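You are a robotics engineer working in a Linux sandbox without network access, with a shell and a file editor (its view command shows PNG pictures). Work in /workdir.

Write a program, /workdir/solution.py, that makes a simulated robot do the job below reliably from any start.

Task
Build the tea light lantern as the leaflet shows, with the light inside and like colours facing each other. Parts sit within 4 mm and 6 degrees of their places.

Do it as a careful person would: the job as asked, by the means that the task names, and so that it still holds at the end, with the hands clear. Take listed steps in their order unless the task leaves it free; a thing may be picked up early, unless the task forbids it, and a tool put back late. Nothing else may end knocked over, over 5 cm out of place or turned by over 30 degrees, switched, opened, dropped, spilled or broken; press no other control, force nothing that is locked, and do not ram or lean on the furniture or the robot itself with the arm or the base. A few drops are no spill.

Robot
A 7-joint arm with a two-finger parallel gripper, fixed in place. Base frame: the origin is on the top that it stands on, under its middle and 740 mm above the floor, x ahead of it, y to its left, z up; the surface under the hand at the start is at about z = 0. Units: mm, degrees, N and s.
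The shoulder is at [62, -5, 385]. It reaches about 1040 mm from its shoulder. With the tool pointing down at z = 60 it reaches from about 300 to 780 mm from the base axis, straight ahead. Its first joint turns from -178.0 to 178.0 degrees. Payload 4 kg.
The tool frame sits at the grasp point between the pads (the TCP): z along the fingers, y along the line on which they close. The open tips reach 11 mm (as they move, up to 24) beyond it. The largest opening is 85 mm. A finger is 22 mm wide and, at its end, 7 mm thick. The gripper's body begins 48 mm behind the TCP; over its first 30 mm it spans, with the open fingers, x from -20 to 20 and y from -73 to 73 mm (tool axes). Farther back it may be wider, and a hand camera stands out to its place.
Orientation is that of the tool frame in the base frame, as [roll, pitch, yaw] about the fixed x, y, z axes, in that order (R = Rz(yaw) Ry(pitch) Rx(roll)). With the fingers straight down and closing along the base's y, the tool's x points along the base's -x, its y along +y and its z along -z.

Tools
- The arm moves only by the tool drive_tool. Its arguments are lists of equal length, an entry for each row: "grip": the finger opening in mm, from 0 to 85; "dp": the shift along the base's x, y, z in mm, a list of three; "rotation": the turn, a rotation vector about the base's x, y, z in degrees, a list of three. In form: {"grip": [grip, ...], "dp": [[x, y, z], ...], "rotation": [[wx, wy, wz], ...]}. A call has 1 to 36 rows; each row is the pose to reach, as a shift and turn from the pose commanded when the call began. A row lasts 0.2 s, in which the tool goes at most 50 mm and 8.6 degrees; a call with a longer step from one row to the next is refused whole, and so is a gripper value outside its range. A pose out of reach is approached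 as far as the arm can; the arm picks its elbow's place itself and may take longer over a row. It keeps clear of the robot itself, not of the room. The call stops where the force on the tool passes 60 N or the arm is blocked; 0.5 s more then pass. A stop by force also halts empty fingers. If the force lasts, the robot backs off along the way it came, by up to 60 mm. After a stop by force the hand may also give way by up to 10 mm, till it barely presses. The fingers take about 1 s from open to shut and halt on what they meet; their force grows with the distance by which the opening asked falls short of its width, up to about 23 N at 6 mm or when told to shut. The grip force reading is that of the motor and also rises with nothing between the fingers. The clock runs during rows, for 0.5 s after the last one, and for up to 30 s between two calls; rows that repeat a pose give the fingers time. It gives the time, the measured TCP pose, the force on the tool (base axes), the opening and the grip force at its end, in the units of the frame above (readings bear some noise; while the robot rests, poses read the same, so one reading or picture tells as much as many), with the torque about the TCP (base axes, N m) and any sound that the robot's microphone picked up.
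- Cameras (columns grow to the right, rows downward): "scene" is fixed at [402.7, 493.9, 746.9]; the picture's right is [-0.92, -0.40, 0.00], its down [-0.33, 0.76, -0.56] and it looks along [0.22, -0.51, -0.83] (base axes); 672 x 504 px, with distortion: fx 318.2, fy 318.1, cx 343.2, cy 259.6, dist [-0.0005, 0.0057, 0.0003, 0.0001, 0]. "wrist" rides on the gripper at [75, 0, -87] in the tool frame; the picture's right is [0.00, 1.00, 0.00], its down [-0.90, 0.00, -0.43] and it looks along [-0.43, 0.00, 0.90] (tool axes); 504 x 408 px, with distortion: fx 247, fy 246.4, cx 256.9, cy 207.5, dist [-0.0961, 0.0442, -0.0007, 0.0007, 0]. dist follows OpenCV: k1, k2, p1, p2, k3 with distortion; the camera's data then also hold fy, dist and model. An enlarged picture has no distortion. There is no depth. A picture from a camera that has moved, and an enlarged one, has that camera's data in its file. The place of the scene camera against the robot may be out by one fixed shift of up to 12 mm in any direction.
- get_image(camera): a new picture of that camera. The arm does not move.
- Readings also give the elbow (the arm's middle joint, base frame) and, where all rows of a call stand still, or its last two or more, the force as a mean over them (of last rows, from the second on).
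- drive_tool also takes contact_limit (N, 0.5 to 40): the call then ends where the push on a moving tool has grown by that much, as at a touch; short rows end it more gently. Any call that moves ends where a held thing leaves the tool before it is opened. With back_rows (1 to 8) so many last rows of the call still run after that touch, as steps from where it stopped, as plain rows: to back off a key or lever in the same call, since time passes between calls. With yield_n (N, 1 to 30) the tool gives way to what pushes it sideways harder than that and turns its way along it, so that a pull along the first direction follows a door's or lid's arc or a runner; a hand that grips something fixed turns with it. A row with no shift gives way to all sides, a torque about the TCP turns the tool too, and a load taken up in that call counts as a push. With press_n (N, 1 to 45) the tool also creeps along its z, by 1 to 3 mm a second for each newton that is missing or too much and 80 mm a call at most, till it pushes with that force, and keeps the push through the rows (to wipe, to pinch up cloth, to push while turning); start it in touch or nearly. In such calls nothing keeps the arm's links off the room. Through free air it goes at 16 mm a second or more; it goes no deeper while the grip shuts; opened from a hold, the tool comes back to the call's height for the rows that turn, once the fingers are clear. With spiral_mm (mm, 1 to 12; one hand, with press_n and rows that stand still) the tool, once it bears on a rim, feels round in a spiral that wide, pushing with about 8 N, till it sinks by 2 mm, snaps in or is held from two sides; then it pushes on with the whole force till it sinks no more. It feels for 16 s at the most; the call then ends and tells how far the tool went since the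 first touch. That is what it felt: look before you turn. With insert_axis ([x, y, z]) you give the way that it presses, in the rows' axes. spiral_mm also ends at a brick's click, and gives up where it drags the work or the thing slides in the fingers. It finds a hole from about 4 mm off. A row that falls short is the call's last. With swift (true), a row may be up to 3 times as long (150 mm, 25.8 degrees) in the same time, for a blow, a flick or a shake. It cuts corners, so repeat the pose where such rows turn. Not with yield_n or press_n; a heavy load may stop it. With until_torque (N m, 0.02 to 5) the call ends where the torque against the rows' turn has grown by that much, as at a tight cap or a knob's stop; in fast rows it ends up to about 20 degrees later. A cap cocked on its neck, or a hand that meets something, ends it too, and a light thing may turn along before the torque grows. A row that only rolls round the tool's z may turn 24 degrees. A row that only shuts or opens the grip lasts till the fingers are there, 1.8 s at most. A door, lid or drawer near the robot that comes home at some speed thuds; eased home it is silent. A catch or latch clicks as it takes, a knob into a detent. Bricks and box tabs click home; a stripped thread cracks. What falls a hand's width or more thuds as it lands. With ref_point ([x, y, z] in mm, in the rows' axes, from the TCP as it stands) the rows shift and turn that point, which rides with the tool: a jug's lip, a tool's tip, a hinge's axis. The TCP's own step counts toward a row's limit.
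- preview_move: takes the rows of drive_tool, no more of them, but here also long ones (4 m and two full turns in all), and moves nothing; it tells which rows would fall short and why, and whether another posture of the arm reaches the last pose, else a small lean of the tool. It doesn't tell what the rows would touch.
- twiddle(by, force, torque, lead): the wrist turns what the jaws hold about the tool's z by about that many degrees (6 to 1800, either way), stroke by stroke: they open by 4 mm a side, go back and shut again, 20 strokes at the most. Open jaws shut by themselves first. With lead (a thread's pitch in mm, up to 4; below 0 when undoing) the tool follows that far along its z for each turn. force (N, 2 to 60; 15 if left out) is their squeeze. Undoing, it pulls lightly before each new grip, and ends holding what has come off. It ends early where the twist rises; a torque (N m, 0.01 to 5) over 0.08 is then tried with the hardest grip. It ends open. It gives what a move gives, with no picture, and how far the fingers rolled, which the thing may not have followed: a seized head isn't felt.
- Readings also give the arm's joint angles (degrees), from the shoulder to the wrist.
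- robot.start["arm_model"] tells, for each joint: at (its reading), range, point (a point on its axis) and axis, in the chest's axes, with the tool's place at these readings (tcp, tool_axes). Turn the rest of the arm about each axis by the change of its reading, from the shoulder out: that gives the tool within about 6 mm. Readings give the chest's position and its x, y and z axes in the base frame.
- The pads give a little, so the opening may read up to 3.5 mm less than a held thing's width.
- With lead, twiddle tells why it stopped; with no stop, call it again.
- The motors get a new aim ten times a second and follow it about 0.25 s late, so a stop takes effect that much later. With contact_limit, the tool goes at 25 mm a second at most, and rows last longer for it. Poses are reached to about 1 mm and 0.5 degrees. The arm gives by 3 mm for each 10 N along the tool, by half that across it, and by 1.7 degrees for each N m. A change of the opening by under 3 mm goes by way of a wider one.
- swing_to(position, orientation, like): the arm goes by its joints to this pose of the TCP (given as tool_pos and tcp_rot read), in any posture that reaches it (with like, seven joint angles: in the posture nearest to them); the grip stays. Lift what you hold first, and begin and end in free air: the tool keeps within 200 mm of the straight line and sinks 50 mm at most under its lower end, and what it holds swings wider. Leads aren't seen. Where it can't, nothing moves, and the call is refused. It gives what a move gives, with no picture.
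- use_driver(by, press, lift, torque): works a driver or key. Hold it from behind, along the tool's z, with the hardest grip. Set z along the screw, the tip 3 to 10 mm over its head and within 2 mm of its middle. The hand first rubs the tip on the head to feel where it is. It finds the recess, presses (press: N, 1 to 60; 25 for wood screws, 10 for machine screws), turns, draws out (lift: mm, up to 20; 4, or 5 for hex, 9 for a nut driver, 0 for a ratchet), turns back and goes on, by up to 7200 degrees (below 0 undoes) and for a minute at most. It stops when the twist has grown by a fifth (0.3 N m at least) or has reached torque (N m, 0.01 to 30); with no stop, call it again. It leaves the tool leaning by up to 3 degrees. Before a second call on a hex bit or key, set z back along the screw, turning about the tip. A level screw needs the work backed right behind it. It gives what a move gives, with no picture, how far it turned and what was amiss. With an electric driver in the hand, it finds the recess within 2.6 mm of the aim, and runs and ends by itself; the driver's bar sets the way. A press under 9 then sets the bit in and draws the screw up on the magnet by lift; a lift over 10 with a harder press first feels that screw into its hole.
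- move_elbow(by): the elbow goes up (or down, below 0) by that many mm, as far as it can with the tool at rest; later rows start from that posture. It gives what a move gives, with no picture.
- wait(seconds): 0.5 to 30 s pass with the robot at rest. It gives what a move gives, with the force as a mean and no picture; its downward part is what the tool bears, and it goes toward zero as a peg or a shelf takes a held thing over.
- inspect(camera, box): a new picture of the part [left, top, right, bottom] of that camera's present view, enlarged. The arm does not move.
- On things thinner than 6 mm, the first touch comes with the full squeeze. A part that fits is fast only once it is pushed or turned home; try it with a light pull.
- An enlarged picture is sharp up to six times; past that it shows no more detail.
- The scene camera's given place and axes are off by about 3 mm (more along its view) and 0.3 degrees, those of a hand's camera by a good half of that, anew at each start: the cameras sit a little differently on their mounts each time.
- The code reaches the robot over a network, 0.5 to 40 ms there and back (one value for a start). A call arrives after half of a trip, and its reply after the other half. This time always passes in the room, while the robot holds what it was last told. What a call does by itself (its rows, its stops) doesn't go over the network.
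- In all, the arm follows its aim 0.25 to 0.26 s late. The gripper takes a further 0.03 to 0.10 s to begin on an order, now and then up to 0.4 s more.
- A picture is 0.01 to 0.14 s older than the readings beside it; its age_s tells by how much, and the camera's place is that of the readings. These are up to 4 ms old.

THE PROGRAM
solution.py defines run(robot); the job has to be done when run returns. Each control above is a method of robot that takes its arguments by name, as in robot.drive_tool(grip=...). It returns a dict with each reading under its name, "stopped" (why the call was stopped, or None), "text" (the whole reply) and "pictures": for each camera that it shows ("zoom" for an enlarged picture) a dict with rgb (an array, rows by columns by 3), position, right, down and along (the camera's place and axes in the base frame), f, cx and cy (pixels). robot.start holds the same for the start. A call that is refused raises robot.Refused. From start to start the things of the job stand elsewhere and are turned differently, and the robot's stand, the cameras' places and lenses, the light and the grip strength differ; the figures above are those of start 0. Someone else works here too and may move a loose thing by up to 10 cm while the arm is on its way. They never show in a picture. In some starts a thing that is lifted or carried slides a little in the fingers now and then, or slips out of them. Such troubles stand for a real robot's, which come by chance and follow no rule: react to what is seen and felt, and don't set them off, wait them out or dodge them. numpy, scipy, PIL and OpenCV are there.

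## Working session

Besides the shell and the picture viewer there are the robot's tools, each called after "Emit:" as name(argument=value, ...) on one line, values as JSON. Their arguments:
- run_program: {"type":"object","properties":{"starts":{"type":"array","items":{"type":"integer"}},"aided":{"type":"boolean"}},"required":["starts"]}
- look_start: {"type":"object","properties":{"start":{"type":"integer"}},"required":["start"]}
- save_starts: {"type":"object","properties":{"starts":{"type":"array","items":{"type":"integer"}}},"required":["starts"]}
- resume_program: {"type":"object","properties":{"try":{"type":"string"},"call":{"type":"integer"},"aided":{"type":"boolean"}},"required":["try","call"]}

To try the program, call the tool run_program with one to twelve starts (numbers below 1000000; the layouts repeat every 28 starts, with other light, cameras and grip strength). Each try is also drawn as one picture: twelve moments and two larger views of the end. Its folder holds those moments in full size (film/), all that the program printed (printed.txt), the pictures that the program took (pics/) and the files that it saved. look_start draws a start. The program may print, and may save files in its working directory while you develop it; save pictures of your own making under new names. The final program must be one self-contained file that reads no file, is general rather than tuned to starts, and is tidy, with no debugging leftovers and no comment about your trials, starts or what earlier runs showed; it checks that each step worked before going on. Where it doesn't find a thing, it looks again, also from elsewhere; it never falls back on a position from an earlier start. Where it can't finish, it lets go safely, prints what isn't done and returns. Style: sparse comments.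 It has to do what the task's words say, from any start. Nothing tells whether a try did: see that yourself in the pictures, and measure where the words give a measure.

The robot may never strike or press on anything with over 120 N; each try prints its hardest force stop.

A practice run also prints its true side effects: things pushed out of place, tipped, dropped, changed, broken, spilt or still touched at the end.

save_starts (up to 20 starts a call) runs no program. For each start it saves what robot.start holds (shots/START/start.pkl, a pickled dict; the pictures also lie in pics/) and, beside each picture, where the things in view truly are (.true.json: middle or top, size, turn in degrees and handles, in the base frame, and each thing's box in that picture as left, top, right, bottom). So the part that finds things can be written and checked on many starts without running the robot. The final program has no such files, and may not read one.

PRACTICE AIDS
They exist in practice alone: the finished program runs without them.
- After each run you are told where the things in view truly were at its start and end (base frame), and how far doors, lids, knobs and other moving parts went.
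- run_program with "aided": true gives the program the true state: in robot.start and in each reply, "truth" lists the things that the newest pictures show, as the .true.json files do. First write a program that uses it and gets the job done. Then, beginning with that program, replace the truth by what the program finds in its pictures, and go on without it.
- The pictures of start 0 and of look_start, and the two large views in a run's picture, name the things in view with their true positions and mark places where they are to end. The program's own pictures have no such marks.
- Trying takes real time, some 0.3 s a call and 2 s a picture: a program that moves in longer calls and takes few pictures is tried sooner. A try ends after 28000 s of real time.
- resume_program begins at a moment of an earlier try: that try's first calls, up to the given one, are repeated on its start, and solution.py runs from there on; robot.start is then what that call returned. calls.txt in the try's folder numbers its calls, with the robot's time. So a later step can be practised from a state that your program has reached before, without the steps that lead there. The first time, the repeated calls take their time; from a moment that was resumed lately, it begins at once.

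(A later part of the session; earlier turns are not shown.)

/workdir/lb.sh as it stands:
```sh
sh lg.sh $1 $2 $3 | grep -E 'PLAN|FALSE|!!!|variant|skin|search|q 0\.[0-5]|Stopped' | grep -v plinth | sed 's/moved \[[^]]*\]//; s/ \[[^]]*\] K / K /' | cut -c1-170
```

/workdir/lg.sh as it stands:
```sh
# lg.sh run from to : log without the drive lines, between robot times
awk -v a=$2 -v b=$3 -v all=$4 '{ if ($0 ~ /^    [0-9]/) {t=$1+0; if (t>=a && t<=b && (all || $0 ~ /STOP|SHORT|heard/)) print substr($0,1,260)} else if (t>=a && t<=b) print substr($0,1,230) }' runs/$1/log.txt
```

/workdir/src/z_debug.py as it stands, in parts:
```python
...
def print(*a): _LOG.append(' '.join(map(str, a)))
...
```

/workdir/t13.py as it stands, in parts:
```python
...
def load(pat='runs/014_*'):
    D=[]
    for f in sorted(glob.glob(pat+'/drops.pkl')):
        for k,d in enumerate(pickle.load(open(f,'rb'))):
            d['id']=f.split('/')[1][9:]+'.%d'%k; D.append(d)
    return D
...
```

```bash
cd /workdir; python - <<'EOF'
import pickle
s=pickle.load(open('shots/0/start.pkl','rb')); print(s['arm_model'])
EOF
sh lb.sh 016_start8 400 1300; echo; sh lb.sh 016_start9 250 1400; echo; sh lb.sh 016_start12 250 700;  echo; sh lb.sh 016_start17 50 800
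```

```text
{'at': [19.56, 34.08, 50.83, 87.23, -27.22, 71.73, -144.91], 'range': [[-175.0, 175.0], [-126.0, 126.0], [-175.0, 175.0], [2.0, 145.0], [-175.0, 175.0], [-117.0, 117.0], [-175.0, 175.0]], 'point': [[60.0, 0.0, -128.3], [61.8, -5.1, 0.0], [175.0, 28.4, 174.3], [288.6, 73.0, 345.8], [453.1, -35.5, 277.7], [535.5, -93.2, 244.4], [535.6, -93.0, 77.0]], 'axis': [[0.0, 0.0, 1.0], [-0.3349, 0.9423, 0.0], [-0.528, -0.1876, -0.8283], [0.3935, 0.8102, -0.4344], [-0.7772, 0.5456, 0.3135], [0.5745, 0.8185, -0.0001], [0.0001, 0.0, 1.0]], 'slides': [False, False, False, False, False, False, False], 'tcp': [535.6, -93.0, -65.1], 'tool_axes': [[-1.0, -0.0005, 0.0001], [-0.0005, 1.0, 0.0], [-0.0001, 0.0, -1.0]]}
!!! dropped blue panel at [-104.   23.  253.] 408.6
# FALSE go
# FALSE carry/blue panel
# FALSE put_back/
# search blue panel 411.3 call 323
  @88 420.1 blue skin200 q 0.14 K [-79.  25.  48.] yaw -178.0 tilt 32.6  ERR [ 0.09 -0.31 -1.78] -179.0 32
  @89 432.7 blue skin72 q 0.09 K [-79.  24.  50.] yaw -178.7 tilt 32.0  ERR [-0.41 -0.3   0.49] -179.0 32
  @90 432.7 blue variant q 0.88 K [-79.  25.  50.] yaw -178.6 tilt 32.1  ERR [-0.07 -0.01  0.53] -179.0 32
# PLAN 238 w5 [ 22.   0. 107.] lean 32>0 goal [ 42.  -0. 112.] [0. 0. 1.] entry 70
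  @98 494.0 blue skin72 q 0.07 K [ 42.  -0. 105.] yaw -0.8 tilt 3.9  ERR [-0.11  1.72 -1.57] 180.0 2
  @99 494.0 blue variant q 0.90 K [ 44.  -0. 107.] yaw -0.4 tilt 2.6  ERR [-0.3   0.05 -0.29] 180.0 2
# FALSE seated/
# PLAN 3 std [ 0.  0. 79.] lean 3>0 goal [42.  0. 82.] [0. 0. 1.] entry 100
  @123 547.2 red see<seated q 0.59 K [-1. 42. 82.] yaw -89.9 tilt 0.1  ERR [0.36 0.42 0.13] 90.0 0
# search red panel 547.2 call 418
  @124 556.4 red skin200 q 0.04 K [-1. 39. 81.] yaw 89.7 tilt 4.4  ERR [-2.88  0.22 -0.56] 90.0 0
  @125 568.1 red skin72 q 0.06 K [-0. 42. 82.] yaw -90.6 tilt 1.7  ERR [-0.13 -0.2  -0.32] 90.0 0
  @126 568.1 red variant q 0.91 K [-0. 42. 81.] yaw -90.0 tilt 0.4  ERR [ 0.42  0.   -1.09] 90.0 0
# PLAN 10 std [ 0.  0. 79.] lean 10>10 goal [-42.   1.  82.] [0. 0. 1.] entry 100
!!! dropped blue panel at [-109.    9.  225.] 598.3
# FALSE go
# FALSE carry/blue panel
# FALSE put_back/
# search blue panel 601.0 call 453
  @131 609.9 blue skin200 q 0.18 K [-98.  12.  30.] yaw -153.2 tilt 88.1  ERR [ 0.39 -1.14 -3.99] -151.0 89
  @132 620.9 blue skin72 q 0.25 K [-101.   10.   33.] yaw 25.0 tilt 86.2  ERR [-1.75  1.48 -0.73] -151.0 89
  @133 620.9 blue variant q 0.84 K [-99.  12.  34.] yaw 29.7 tilt 88.9  ERR [ 0.19  0.02 -0.33] -151.0 89
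# PLAN 912 w74s [ 0. 14. 13.] lean 14>15 goal [240. -90.  11.] [-0.5  0.8  0. ] entry 0
# FALSE descend/
# PLAN 852 w74s [ 0. 12. 20.] lean 2>0 goal [150. -90.  11.] [-0.4 -0.9  0. ] entry 0
# FALSE take/blue panel
# FALSE put_back/
# search blue panel 678.1 call 485
  @139 688.4 blue skin200 q 0.26 K [-97.  10.  32.] yaw -146.8 tilt 87.8  ERR [ 0.21 -1.02 -1.83] -149.0 89
  @140 702.4 blue skin72 q 0.26 K [-99.   8.  33.] yaw 27.9 tilt 90.5  ERR [-1.57  0.52 -1.35] -149.0 89
  @141 702.4 blue variant q 0.84 K [-98.  10.  33.] yaw 31.3 tilt 88.9  ERR [-0.32 -0.59 -0.36] -149.0 89
# PLAN 918 w74s [ 0. 15. 84.] lean 29>30 goal [  0. 190.   3.] [-0.9  0.4  0. ] entry 0
# FALSE descend/
# PLAN 927 w74 [ 0.  5. 74.] lean 44>63 goal [-160.  190.   60.] [-0.7  0.2  0.6] entry 0
# FALSE descend/
# PLAN 941 w74 [ 0.  5. 74.] lean 44>63 goal [-160.  190.   60.] [-0.7  0.2  0.6] entry 0
# FALSE descend/
# PLAN 941 w74s [ 0. 12. 72.] lean 1>0 goal [240. -90.  11.] [-0.5 -0.9  0. ] entry 0
# FALSE descend/
# PLAN 950 w74s [ 0. 12. 20.] lean 2>0 goal [150. -90.  11.] [-0.4 -0.9  0. ] entry 0
# FALSE go
# FALSE carry/blue panel
# FALSE put_back/
# search blue panel 826.8 call 535
  @154 837.3 blue skin200 q 0.25 K [-92.   3.  29.] yaw 52.1 tilt 86.3  ERR [ 1.42 -0.06 -4.56] -128.0 89
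  @155 850.7 blue skin72 q 0.27 K [-93.   3.  33.] yaw -126.1 tilt 91.7  ERR [ 0.68  0.97 -1.05] -128.0 89
  @156 850.7 blue variant q 0.84 K [-92.   2.  33.] yaw -128.5 tilt 89.1  ERR [ 0.53  0.06 -0.43] -128.0 89
# PLAN 722 w74s [ -0. -12.  20.] lean 1>0 goal [150. -90.  11.] [-0.8 -0.6  0. ] entry 0
  @164 930.6 blue skin72 q 0.27 K [150. -89.   9.] yaw 27.4 tilt 88.1  ERR [ 1.04  0.22 -2.34] 33.0 90
  @165 930.6 blue variant q 0.85 K [150. -90.  10.] yaw 32.7 tilt 89.9  ERR [ 0.07 -0.37 -0.51] 33.0 90
# FALSE seated/
# PLAN 214 w74s [ -0. -14.  79.] lean 15>75 goal [-275.   35.   58.] [0. 0. 1.] entry 22
# FALSE go
# FALSE carry/blue panel
# PLAN 215 w74s [ -0. -14.  79.] lean 17>75 goal [-275.   35.   58.] [0. 0. 1.] entry 22
# FALSE go
# FALSE carry/blue panel
# PLAN 263 w74s [ -0. -14.  43.] lean 19>15 goal [240. -90.  11.] [-1.  -0.1  0. ] entry 0
  @185 1114.5 blue skin72 q 0.21 K [241. -91.   7.] yaw 10.4 tilt 90.6  ERR [-1.32 -1.5  -3.94] 3.0 90
  @186 1114.5 blue variant q 0.86 K [240. -90.  11.] yaw 2.5 tilt 90.2  ERR [ 0.08  0.05 -0.19] 3.0 90
# FALSE seated/
# PLAN 187 w74s [ -0. -14.  79.] lean 15>75 goal [-275.   35.   58.] [0. 0. 1.] entry 22
# FALSE go
# FALSE carry/blue panel
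# PLAN 210 w74s [ -0. -14.  79.] lean 18>75 goal [-275.   35.   58.] [0. 0. 1.] entry 22
# FALSE go
# FALSE carry/blue panel
# PLAN 261 w74s [ -0. -12.  50.] lean 4>0 goal [240. -90.  11.] [-1.  -0.1  0. ] entry 0
  @206 1257.9 blue skin72 q 0.21 K [242. -91.   8.] yaw -171.8 tilt 88.8  ERR [-0.91 -2.06 -2.62] 3.0 90
  @207 1257.9 blue variant q 0.82 K [240. -89.  11.] yaw -178.0 tilt 90.0  ERR [ 0.38 -0.27 -0.3 ] 3.0 90
# FALSE seated/
Stopped: the blue panel would not go in. Not in place: blue panel, roof.

!!! dropped red panel at [-112.   -3.  230.] 252.8
# FALSE go
# FALSE carry/red panel
# FALSE put_back/
# search red panel 255.5 call 199
  @59 265.9 red skin200 q 0.16 K [-119.  -68.    9.] yaw 72.4 tilt 84.4  ERR [ -1.72  -3.5  -11.82] 72.0 92
  @60 279.5 red skin72 q 0.23 K [-117.  -64.   19.] yaw -103.4 tilt 92.3  ERR [-0.53  0.45 -2.24] 72.0 92
  @61 279.5 red variant q 0.78 K [-117.  -66.   20.] yaw -107.2 tilt 92.7  ERR [-0.07 -0.64 -1.22] 72.0 92
# PLAN 264 w74s [ -0. -12.  50.] lean 3>0 goal [ -0. 190.   3.] [-0.9  0.3  0. ] entry 0
  @69 348.7 red skin72 q 0.27 K [  0. 189.   3.] yaw 72.0 tilt 90.2  ERR [ 0.2  -0.87 -0.29] -109.0 90
  @70 348.7 red variant q 0.76 K [ -0. 190.   2.] yaw 70.7 tilt 89.9  ERR [-0.43 -0.52 -1.43] -109.0 90
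# FALSE seated/
# PLAN 212 w74s [ -0. -15.  84.] lean 30>60 goal [  1. -42. 127.] [-0. -0.  1.] entry 55
  @72 372.8 red see<approach q 0.59 K [ -0. 189.   4.] yaw 70.6 tilt 88.8  ERR [-0.26 -0.82  0.85] -109.0 90
# search red panel 372.8 call 251
  @73 382.4 red skin200 q 0.11 K [  3. 190.   4.] yaw -106.9 tilt 92.1  ERR [2.69 0.11 0.75] -109.0 90
  @74 394.2 red skin72 q 0.27 K [  1. 189.   3.] yaw 71.0 tilt 88.9  ERR [ 0.55 -0.61  0.29] -109.0 90
  @75 394.2 red variant q 0.73 K [ -0. 190.   2.] yaw 70.6 tilt 89.9  ERR [-0.35 -0.29 -1.12] -109.0 90
# PLAN 191 w74s [ -0. -15.  84.] lean 30>60 goal [  1. -42. 127.] [-0. -0.  1.] entry 55
  @89 461.9 red skin72 q 0.06 K [ -3. -48.  80.] yaw -178.3 tilt 7.1  ERR [-3.45 -5.83 -1.44] -179.0 0
  @90 473.4 red skin72 q 0.07 K [  0. -42.  82.] yaw -179.2 tilt 1.0  ERR [ 0.27 -0.07 -0.12] -179.0 0
  @91 473.4 red variant q 0.86 K [ -0. -42.  80.] yaw -179.5 tilt 0.2  ERR [-0.26 -0.04 -1.83] -179.0 0
# PLAN 25 std [ 0.  0. 79.] lean 0>0 goal [ 0. 42. 82.] [-0.  0.  1.] entry 100
!!! dropped red panel at [-21.  41. 251.] 512.2
# FALSE go
# FALSE carry/red panel
# FALSE put_back/
# search red panel 514.8 call 354
  @108 524.5 red skin200 q 0.14 K [120.  33.  20.] yaw -13.2 tilt 83.8  ERR [  3.32  -2.06 -10.92] 7.0 90
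  @109 538.0 red skin72 q 0.15 K [117.  33.  26.] yaw -173.3 tilt 97.2  ERR [ 0.11 -1.71 -4.71] 7.0 90
  @110 538.0 red variant q 0.69 K [116.  35.  30.] yaw -170.9 tilt 90.4  ERR [-0.54 -0.36 -0.93] 7.0 90
# PLAN 266 w74s [ 0. 14. 13.] lean 15>15 goal [ -0. 190.   3.] [-0.9  0.3  0. ] entry 0
  @118 604.6 red skin72 q 0.27 K [  1. 189.   3.] yaw -108.8 tilt 89.9  ERR [ 1.06 -0.99 -0.41] 71.0 90
  @119 604.6 red variant q 0.78 K [  0. 190.   1.] yaw -109.2 tilt 90.0  ERR [ 0.05 -0.52 -1.68] 71.0 90
# FALSE seated/
# PLAN 227 w74s [ 0. 15. 84.] lean 30>60 goal [  1.  43. 127.] [-0.  0.  1.] entry 55
  @121 630.8 red see<approach q 0.57 K [  0. 190.   3.] yaw -109.2 tilt 89.0  ERR [ 0.45 -0.28  0.5 ] 71.0 90
# search red panel 630.8 call 400
  @122 640.5 red skin200 q 0.12 K [  4. 190.   4.] yaw -108.4 tilt 92.2  ERR [3.6  0.28 0.78] 71.0 90
  @123 652.2 red skin72 q 0.27 K [  1. 190.   3.] yaw 70.4 tilt 88.9  ERR [ 1.05 -0.56  0.13] 71.0 90
  @124 652.2 red variant q 0.73 K [  0. 190.   2.] yaw 70.9 tilt 89.7  ERR [ 0.11 -0.22 -0.67] 71.0 90
# PLAN 151 w74s [ -0. -15.  84.] lean 30>60 goal [  1.  43. 127.] [-0.  0.  1.] entry 55
  @126 660.5 red see<approach q 0.57 K [  0. 190.   4.] yaw 70.9 tilt 89.0  ERR [ 0.35 -0.46  0.78] 71.0 90
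# search red panel 660.5 call 414
  @127 670.2 red skin200 q 0.11 K [  3. 190.   4.] yaw 72.0 tilt 91.5  ERR [3.37 0.29 0.65] 71.0 90
  @128 682.0 red skin72 q 0.27 K [  1. 189.   3.] yaw -109.5 tilt 89.4  ERR [ 1.18 -0.8   0.09] 71.0 90
  @129 682.0 red variant q 0.76 K [  0. 190.   2.] yaw -109.2 tilt 89.8  ERR [ 0.38 -0.14 -1.39] 71.0 90
# PLAN 206 w74s [ 0. 15. 84.] lean 30>60 goal [  1.  43. 127.] [-0.  0.  1.] entry 55
  @131 710.9 red see<approach q 0.58 K [  0. 190.   3.] yaw -109.2 tilt 88.9  ERR [ 0.36 -0.56  0.37] 71.0 90
# search red panel 710.9 call 429
  @132 720.7 red skin200 q 0.11 K [  3. 188.   5.] yaw -112.0 tilt 94.4  ERR [ 2.71 -1.58  1.98] 71.0 90
  @133 733.8 red skin72 q 0.27 K [  1. 189.   3.] yaw -109.2 tilt 89.8  ERR [ 1.09 -0.65 -0.16] 71.0 90
  @134 733.8 red variant q 0.71 K [  0. 190.   2.] yaw -109.0 tilt 90.1  ERR [ 0.19 -0.26 -0.68] 71.0 90
# PLAN 203 w74s [ 0. 15. 84.] lean 30>60 goal [  1.  43. 127.] [-0.  0.  1.] entry 55
  @140 804.0 red gauge<lower q 0.47 K [  0.  42. 125.] yaw 179.5 tilt 0.3  ERR [ 0.09 -0.38  0.99] -1.0 0
  @141 804.0 red gauge<lower q 0.45 K [  1.  42. 125.] yaw 178.9 tilt 1.2  ERR [ 0.64 -0.23  1.05] -1.0 0
  @143 819.2 red skin72 q 0.01 K [ -2.  52. 105.] yaw -14.7 tilt 73.6  ERR [-2.19  8.62 23.33] 0.0 0
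  @144 819.2 red variant q 0.20 K [ -5.  50. 105.] yaw -179.0 tilt 103.6  ERR [-5.14  6.74 22.59] 0.0 0
# search red panel 819.2 call 480
  @145 830.2 red skin200 q 0.03 K [ 2. 40. 80.] yaw -179.9 tilt 3.8  ERR [ 2.3  -3.11 -2.04] 0.0 0
  @146 841.7 red skin72 q 0.02 K [ 0. 37. 90.] yaw -61.6 tilt 165.1  ERR [ 0.16 -5.89  8.43] 0.0 0
  @147 841.7 red variant q 0.32 K [ 2. 40. 88.] yaw 178.9 tilt 10.5  ERR [ 1.8  -2.65  6.44] 0.0 0
  @148 853.8 red skin200 q 0.03 K [ 1. 42. 79.] yaw -0.0 tilt 1.2  ERR [ 1.08 -1.14 -3.35] 0.0 0
  @149 866.5 red skin72 q 0.04 K [-8. 41. 93.] yaw -178.1 tilt 92.9  ERR [-8.14 -2.02 11.56] 0.0 0
  @150 866.5 red variant q 0.29 K [-11.  40.  94.] yaw -4.0 tilt 88.9  ERR [-10.59  -3.18  12.45] 0.0 0
  @151 880.3 red skin200 q 0.00 K [-12.  65. 184.] yaw 168.4 tilt 50.4  ERR [-11.79  22.02 101.6 ] 0.0 0
  @152 893.7 red skin200 q 0.00 K [ -6.  31. 171.] yaw -23.1 tilt 120.0  ERR [ -6.11 -11.71  89.45] 0.0 0
  @153 908.8 red skin200 q 0.05 K [-5. 34. 60.] yaw 1.3 tilt 99.7  ERR [ -5.09  -8.67 -21.82] 0.0 0
  @154 922.3 red skin72 q 0.06 K [ 1. 43. 81.] yaw 0.3 tilt 3.1  ERR [ 0.92 -0.45 -0.96] 0.0 0
  @155 922.3 red variant q 0.91 K [ 0. 43. 81.] yaw -0.3 tilt 0.1  ERR [ 0.21 -0.56 -1.25] 0.0 0
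  @167 940.8 red see<seated q 0.42 K [ 0. 43. 82.] yaw 0.2 tilt 0.1  ERR [ 0.11 -0.08 -0.25] 0.0 0
# search red panel 940.8 call 551
  @168 953.9 red skin200 q 0.00 K [ 4. 37. 90.] yaw -38.0 tilt 168.3  ERR [ 4.38 -6.33  7.6 ] 0.0 0
  @169 965.1 red skin200 q 0.03 K [ 3. 42. 80.] yaw 0.3 tilt 3.5  ERR [ 3.04 -0.69 -1.75] 0.0 0
  @170 983.9 red skin72 q 0.06 K [-2. 43. 80.] yaw 0.2 tilt 1.5  ERR [-2.21  0.42 -2.05] 0.0 0
  @171 983.9 red variant q 0.85 K [ 0. 43. 81.] yaw -0.5 tilt 0.2  ERR [ 0.3 -0.5 -1.3] 0.0 0
# PLAN 2 std [ 0.  0. 79.] lean 0>0 goal [-42.   1.  82.] [-0.  0.  1.] entry 100
!!! dropped blue panel at [-142.   15.  219.] 1012.8
# FALSE go
# FALSE carry/blue panel
# FALSE put_back/
# search blue panel 1015.5 call 594
  @178 1026.2 blue skin200 q 0.13 K [-100.   16.   30.] yaw -94.0 tilt 87.4  ERR [ 0.77 -0.44 -3.66] -90.0 89
  @179 1037.5 blue skin72 q 0.24 K [-102.   17.   35.] yaw -95.1 tilt 84.3  ERR [-1.25  0.51  0.63] -90.0 89
  @180 1037.5 blue variant q 0.77 K [-101.   16.   33.] yaw -88.9 tilt 88.5  ERR [ 0.34 -0.21 -0.87] -90.0 89
# PLAN 343 w74s [ -0. -14.  27.] lean 17>15 goal [ -0. 190.   3.] [-0.9  0.3  0. ] entry 0
  @188 1098.5 blue skin72 q 0.27 K [  0. 190.   3.] yaw 72.2 tilt 89.9  ERR [ 0.27  0.16 -0.06] 71.0 90
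  @189 1098.5 blue variant q 0.78 K [ -0. 190.   2.] yaw 70.9 tilt 89.9  ERR [-0.25  0.16 -1.38] 71.0 90
# FALSE seated/
# PLAN 249 w74s [ -0. -15.  88.] lean 45>45 goal [-275.   35.   58.] [0. 0. 1.] entry 22
  @203 1189.1 blue skin72 q 0.05 K [-290.   44.   73.] yaw -70.8 tilt 89.6  ERR [-13.91   9.09  14.99] 90.0 2
  @204 1189.1 blue variant q 0.26 K [-291.   50.   75.] yaw 68.7 tilt 93.1  ERR [-14.65  14.74  17.16] 90.0 2
# search blue panel 1189.1 call 688
  @205 1201.2 blue skin200 q 0.02 K [-280.   38.   54.] yaw 89.6 tilt 2.8  ERR [-4.42  2.7  -4.33] 90.0 2
  @206 1212.5 blue skin72 q 0.05 K [-293.   35.   61.] yaw 91.1 tilt 17.5  ERR [-16.58   0.36   2.82] 90.0 2
  @207 1212.5 blue variant q 0.27 K [-286.   34.   63.] yaw 110.8 tilt 169.8  ERR [-10.26  -0.61   5.41] 90.0 2
  @208 1225.4 blue skin200 q 0.05 K [-274.   32.   62.] yaw 113.9 tilt 154.3  ERR [ 1.62 -2.72  4.11] 90.0 2
  @209 1238.2 blue skin72 q 0.04 K [-286.   23.   71.] yaw -77.4 tilt 87.5  ERR [-10.16 -11.95  12.74] 90.0 2
  @210 1238.2 blue variant q 0.30 K [-281.   26.   72.] yaw 90.4 tilt 86.3  ERR [-4.74 -9.2  13.82] 90.0 2
  @211 1252.0 blue skin200 q 0.00 K [103. 190. 204.] yaw 71.2 tilt 119.1  ERR [278.13 154.84 145.74] -90.0 0
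  @212 1265.4 blue skin200 q 0.01 K [-280.   13.   66.] yaw -88.5 tilt 86.3  ERR [ -4.09 -22.11   8.06] 90.0 2
  @213 1279.0 blue skin200 q 0.02 K [-253.   45.   85.] yaw 49.8 tilt 139.3  ERR [22.91 10.26 27.09] 90.0 2
  @214 1291.5 blue skin72 q 0.03 K [-283.   25.   70.] yaw -82.1 tilt 85.4  ERR [ -7.4  -10.51  11.66] 90.0 2
  @215 1291.5 blue variant q 0.16 K [-277.   28.   69.] yaw 91.6 tilt 89.7  ERR [-1.49 -7.4  11.14] 90.0 2
  @216 1304.8 blue skin200 q 0.00 K [-183.  -58.  249.] yaw 106.4 tilt 160.1  ERR [ -8.35 -92.71 191.4 ] -90.0 0
Stopped: the blue panel was not found. Not in place: blue panel, blue panel, roof.

!!! dropped red panel at [-132.   38.  253.] 252.3
# FALSE go
# FALSE carry/red panel
# FALSE put_back/
# search red panel 255.0 call 189
  @50 264.8 red skin200 q 0.04 K [-141.   56.   70.] yaw 93.6 tilt 26.6  ERR [-1.58  1.32 -5.97] -90.0 24
  @51 279.1 red skin72 q 0.03 K [-139.   53.   70.] yaw 93.9 tilt 24.4  ERR [-0.04 -1.02 -5.8 ] -90.0 24
  @52 279.1 red variant q 0.83 K [-140.   54.   76.] yaw 90.0 tilt 24.1  ERR [-0.27 -0.75  0.07] -90.0 24
# PLAN 134 w74 [ -0.  -2. 100.] lean 24>0 goal [ -0.  42. 112.] [0. 0. 1.] entry 70
  @55 294.5 red see<descend q 0.59 K [-139.   54.   76.] yaw 90.2 tilt 23.9  ERR [ 0.44 -0.39  0.13] -90.0 24
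# FALSE descend/
# PLAN 132 w74 [ -0.  -2. 100.] lean 24>0 goal [ -0.  42. 112.] [0. 0. 1.] entry 70
  @63 341.7 red skin72 q 0.05 K [-2. 39. 83.] yaw 179.2 tilt 5.2  ERR [-2.02 -3.97  0.77] 0.0 0
  @64 341.7 red variant q 0.89 K [ 0. 42. 81.] yaw -179.9 tilt 0.2  ERR [ 0.76 -0.21 -0.78] 0.0 0
# PLAN 25 std [ 0.  0. 79.] lean 0>0 goal [  0. -42.  82.] [0. 0. 1.] entry 100
!!! dropped red panel at [-30. -23. 236.] 384.1
# FALSE go
# FALSE carry/red panel
# FALSE put_back/
# search red panel 386.7 call 274
  @81 396.7 red skin200 q 0.20 K [-128.  -39.   19.] yaw 64.6 tilt 80.9  ERR [ 1.16 -0.89 -4.9 ] 80.0 87
  @82 408.8 red skin72 q 0.26 K [-128.  -39.   23.] yaw -115.7 tilt 87.1  ERR [ 1.28 -0.66 -0.97] 80.0 87
  @83 408.8 red variant q 0.82 K [-129.  -39.   24.] yaw -116.5 tilt 87.2  ERR [ 0.38 -0.5  -0.1 ] 80.0 87
# PLAN 358 w74s [ 0. 12. 20.] lean 18>0 goal [150. -90.  11.] [-0.5 -0.9  0. ] entry 0
  @91 474.8 red skin72 q 0.22 K [149. -92.  10.] yaw 145.8 tilt 89.2  ERR [-0.71 -1.78 -1.25] 150.0 90
  @92 474.8 red variant q 0.72 K [150. -91.  10.] yaw 149.2 tilt 90.3  ERR [ 0.23 -0.38 -0.94] 150.0 90
# FALSE seated/
# PLAN 217 w74s [ -0. -15.  84.] lean 30>60 goal [  0. -42. 127.] [0. 0. 1.] entry 55
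  @100 557.7 red skin72 q 0.06 K [  2. -43.  81.] yaw -0.3 tilt 3.2  ERR [ 0.75 -1.33 -1.07] 0.0 0
  @101 568.9 red skin72 q 0.07 K [ -0. -44.  83.] yaw -179.1 tilt 4.4  ERR [-0.87 -2.96  1.19] 0.0 0
  @102 568.9 red variant q 0.92 K [  1. -42.  81.] yaw 179.7 tilt 0.3  ERR [ 0.29 -0.93 -1.08] 0.0 0
# PLAN 3 std [ 0.  0. 79.] lean 0>0 goal [42. -0. 82.] [0. 0. 1.] entry 100
!!! dropped blue panel at [ 42.  -0. 252.] 609.9
# FALSE go
# FALSE carry/blue panel
# FALSE put_back/
# search blue panel 612.6 call 405
  @121 622.6 blue skin200 q 0.13 K [ 89. -19.  24.] yaw 28.8 tilt 95.5  ERR [ 1.67 -0.95 -2.69] -136.0 100
  @122 634.1 blue skin72 q 0.27 K [ 89. -19.  25.] yaw -145.0 tilt 93.9  ERR [ 0.97 -0.59 -2.17] -136.0 100
  @123 634.1 blue variant q 0.89 K [ 88. -19.  27.] yaw -148.9 tilt 100.9  ERR [ 0.24 -0.81 -0.28] -136.0 100
# PLAN 504 w74s [ -0. -12.  72.] lean 16>0 goal [160. 190.   3.] [-0.8  0.6  0. ] entry 0

# FALSE go
# FALSE carry/tea light
# FALSE put_back/
# search tea light 68.8 call 45
  @7 81.2 tea light skin120 q 0.06 K [ 0.  9. 45.] yaw -97.0 tilt 44.0  ERR [ 0.86  8.5  -6.47] 95.0 0
  @8 91.3 tea light skin72 q 0.10 K [-4. -1. 48.] yaw -85.8 tilt 19.4  ERR [-3.92 -1.44 -3.39] 95.0 0
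  @9 91.3 tea light variant q 0.87 K [-1.  0. 51.] yaw -85.8 tilt 0.2  ERR [-0.16 -0.22  0.13] 95.0 0
# PLAN 19 std [ 0.  0. 29.] lean 0>0 goal [ 0.  0. 51.] [0. 0. 1.] entry 6
# PLAN 14 std [ 0.  0. 79.] lean 10>10 goal [-41.  42.  73.] [-0. -0.  1.] entry 17
# PLAN 4 std [ 0.  0. 79.] lean 0>0 goal [41. 42. 73.] [-0. -0.  1.] entry 17
# PLAN 16 std [ 0.  0. 79.] lean 15>15 goal [-41. -42.  73.] [-0. -0.  1.] entry 17
# PLAN 27 std [ 0.  0. 79.] lean 30>30 goal [ 42. -42.  73.] [-0. -0.  1.] entry 17
# PLAN 19 std [ 0.  0. 79.] lean 0>0 goal [ 0. 43. 81.] [-0. -0.  1.] entry 100
# PLAN 25 std [ 0.  0. 79.] lean 0>0 goal [ -0. -42.  81.] [-0. -0.  1.] entry 100
!!! dropped red panel at [-125.   36.  222.] 351.2
# FALSE go
# FALSE carry/red panel
# FALSE put_back/
# search red panel 353.8 call 257
  @74 365.3 red skin200 q 0.09 K [-88.   3.  31.] yaw -131.6 tilt 94.1  ERR [-0.61 -0.31 -3.72] -131.0 89
  @75 379.1 red skin72 q 0.26 K [-88.   4.  34.] yaw -125.2 tilt 91.8  ERR [-0.2   1.23 -0.61] -131.0 89
  @76 379.1 red variant q 0.71 K [-87.   3.  34.] yaw -129.9 tilt 90.1  ERR [ 0.09 -0.52  0.01] -131.0 89
# PLAN 590 w74s [ -0. -14.  27.] lean 15>15 goal [ -0. 190.   3.] [-0.8  0.5  0. ] entry 0
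  @84 458.8 red skin72 q 0.27 K [ -1. 189.   3.] yaw 56.5 tilt 89.8  ERR [-0.12 -0.77  0.01] 57.0 90
  @85 458.8 red variant q 0.72 K [ -1. 189.   2.] yaw 56.6 tilt 89.8  ERR [-0.13 -0.91 -1.43] 57.0 90
# FALSE seated/
# PLAN 180 w74s [ -0. -15.  84.] lean 30>60 goal [ -0. -42. 126.] [-0. -0.  1.] entry 55
  @88 474.7 red see<descend q 0.01 K [ -1. 190.   5.] yaw 56.6 tilt 88.0  ERR [ 53.57 -33.71   2.03] 57.0 90
# FALSE descend/
# PLAN 152 w74s [ -0. -15.  84.] lean 28>60 goal [ -0. -42. 126.] [-0. -0.  1.] entry 55
  @90 479.6 red see<approach q 0.02 K [ -2. 188.   5.] yaw 56.8 tilt 88.3  ERR [ 52.87 -35.35   1.59] 57.0 90
# search red panel 479.6 call 324
  @91 489.0 red skin200 q 0.03 K [-40. 196.  51.] yaw 108.7 tilt 177.2  ERR [ 14.68 -26.82  47.82] 57.0 90
  @92 502.1 red skin72 q 0.27 K [-55. 222.   3.] yaw 56.8 tilt 88.9  ERR [-0.02 -0.84  0.13] 57.0 90
  @93 502.1 red variant q 0.70 K [-55. 223.   2.] yaw 57.0 tilt 89.6  ERR [-0.46 -0.23 -1.25] 57.0 90
# PLAN 213 w74s [ -0. -15.  84.] lean 30>60 goal [ -0. -42. 126.] [-0. -0.  1.] entry 55
  @101 597.0 red skin72 q 0.06 K [ -2. -42.  83.] yaw -0.3 tilt 0.9  ERR [-1.6  -1.14  0.88] 180.0 0
  @102 608.0 red skin72 q 0.07 K [ -2. -41.  83.] yaw 0.5 tilt 0.2  ERR [-1.84 -0.56  0.48] 180.0 0
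  @103 608.0 red variant q 0.76 K [  0. -41.  81.] yaw -0.9 tilt 0.4  ERR [ 0.41 -0.19 -0.92] 180.0 0
# PLAN 3 std [ 0.  0. 79.] lean 0>0 goal [42.  0. 81.] [-0.  0.  1.] entry 100
# PLAN 7 std [ 0.  0. 79.] lean 5>5 goal [-42.   0.  81.] [-0. -0.  1.] entry 100
# FALSE take/blue panel
# PLAN 7 std [ 0.  0. 79.] lean 4>5 goal [-42.   0.  81.] [-0. -0.  1.] entry 100
!!! dropped blue panel at [-274.   35.  173.] 684.4
# PLAN 5 std [ 0. -0. 57.] lean 5>5 goal [  1.   1. 149.] [-0.  0.  1.] entry 8
```

```bash
cd /workdir; ls; wc -l src/*.py; cat mk.sh mkx.sh lb.sh lg.sh
```

```text
all.txt
data
dev.py
dimfit.py
final.py
lb.sh
lg.sh
lib0.py
lib1.py
lib2.py
mk.sh
mkx.sh
mont.py
pics
qs.py
runs
rv.py
shots
show.py
solution.py
src
src_v1
start0
t1.py
t10.py
t11.py
t12.py
t13.py
t14.py
t15.py
t16.py
t17.py
t18.py
t19.py
t2.py
t20.py
t21.py
t22.py
t23.py
t24.py
t25.py
t3.py
t3h.py
t4.py
t5.py
t6.py
t7.py
t8.py
t9.py
t_ba.py
t_geo.py
t_null.py
t_null2.py
tab.py
tools.py
v
  107 src/a_base.py
  216 src/b_arm.py
  144 src/b_shapes.py
  192 src/c_vision.py
  104 src/d_find.py
  650 src/e_job.py
  117 src/exp1.py
   24 src/exp2.py
   82 src/z_debug.py
 1636 total
cd /workdir; cat src/a_base.py src/b_arm.py src/b_shapes.py src/c_vision.py src/d_find.py src/e_job.py > final.py
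if [ "$1" = final ]; then cp final.py solution.py; else cat final.py src/z_debug.py > solution.py; fi
python -c "import solution" && wc -l solution.py
cd /workdir; sh mk.sh; sed "s/^#ODDS/ODDS.update($1); MOST = $2/" src/exp2.py >> solution.py; python -c "import solution"
sh lg.sh $1 $2 $3 | grep -E 'PLAN|FALSE|!!!|variant|skin|search|q 0\.[0-5]|Stopped' | grep -v plinth | sed 's/moved \[[^]]*\]//; s/ \[[^]]*\] K / K /' | cut -c1-170
# lg.sh run from to : log without the drive lines, between robot times
awk -v a=$2 -v b=$3 -v all=$4 '{ if ($0 ~ /^    [0-9]/) {t=$1+0; if (t>=a && t<=b && (all || $0 ~ /STOP|SHORT|heard/)) print substr($0,1,260)} else if (t>=a && t<=b) print substr($0,1,230) }' runs/$1/log.txt
```

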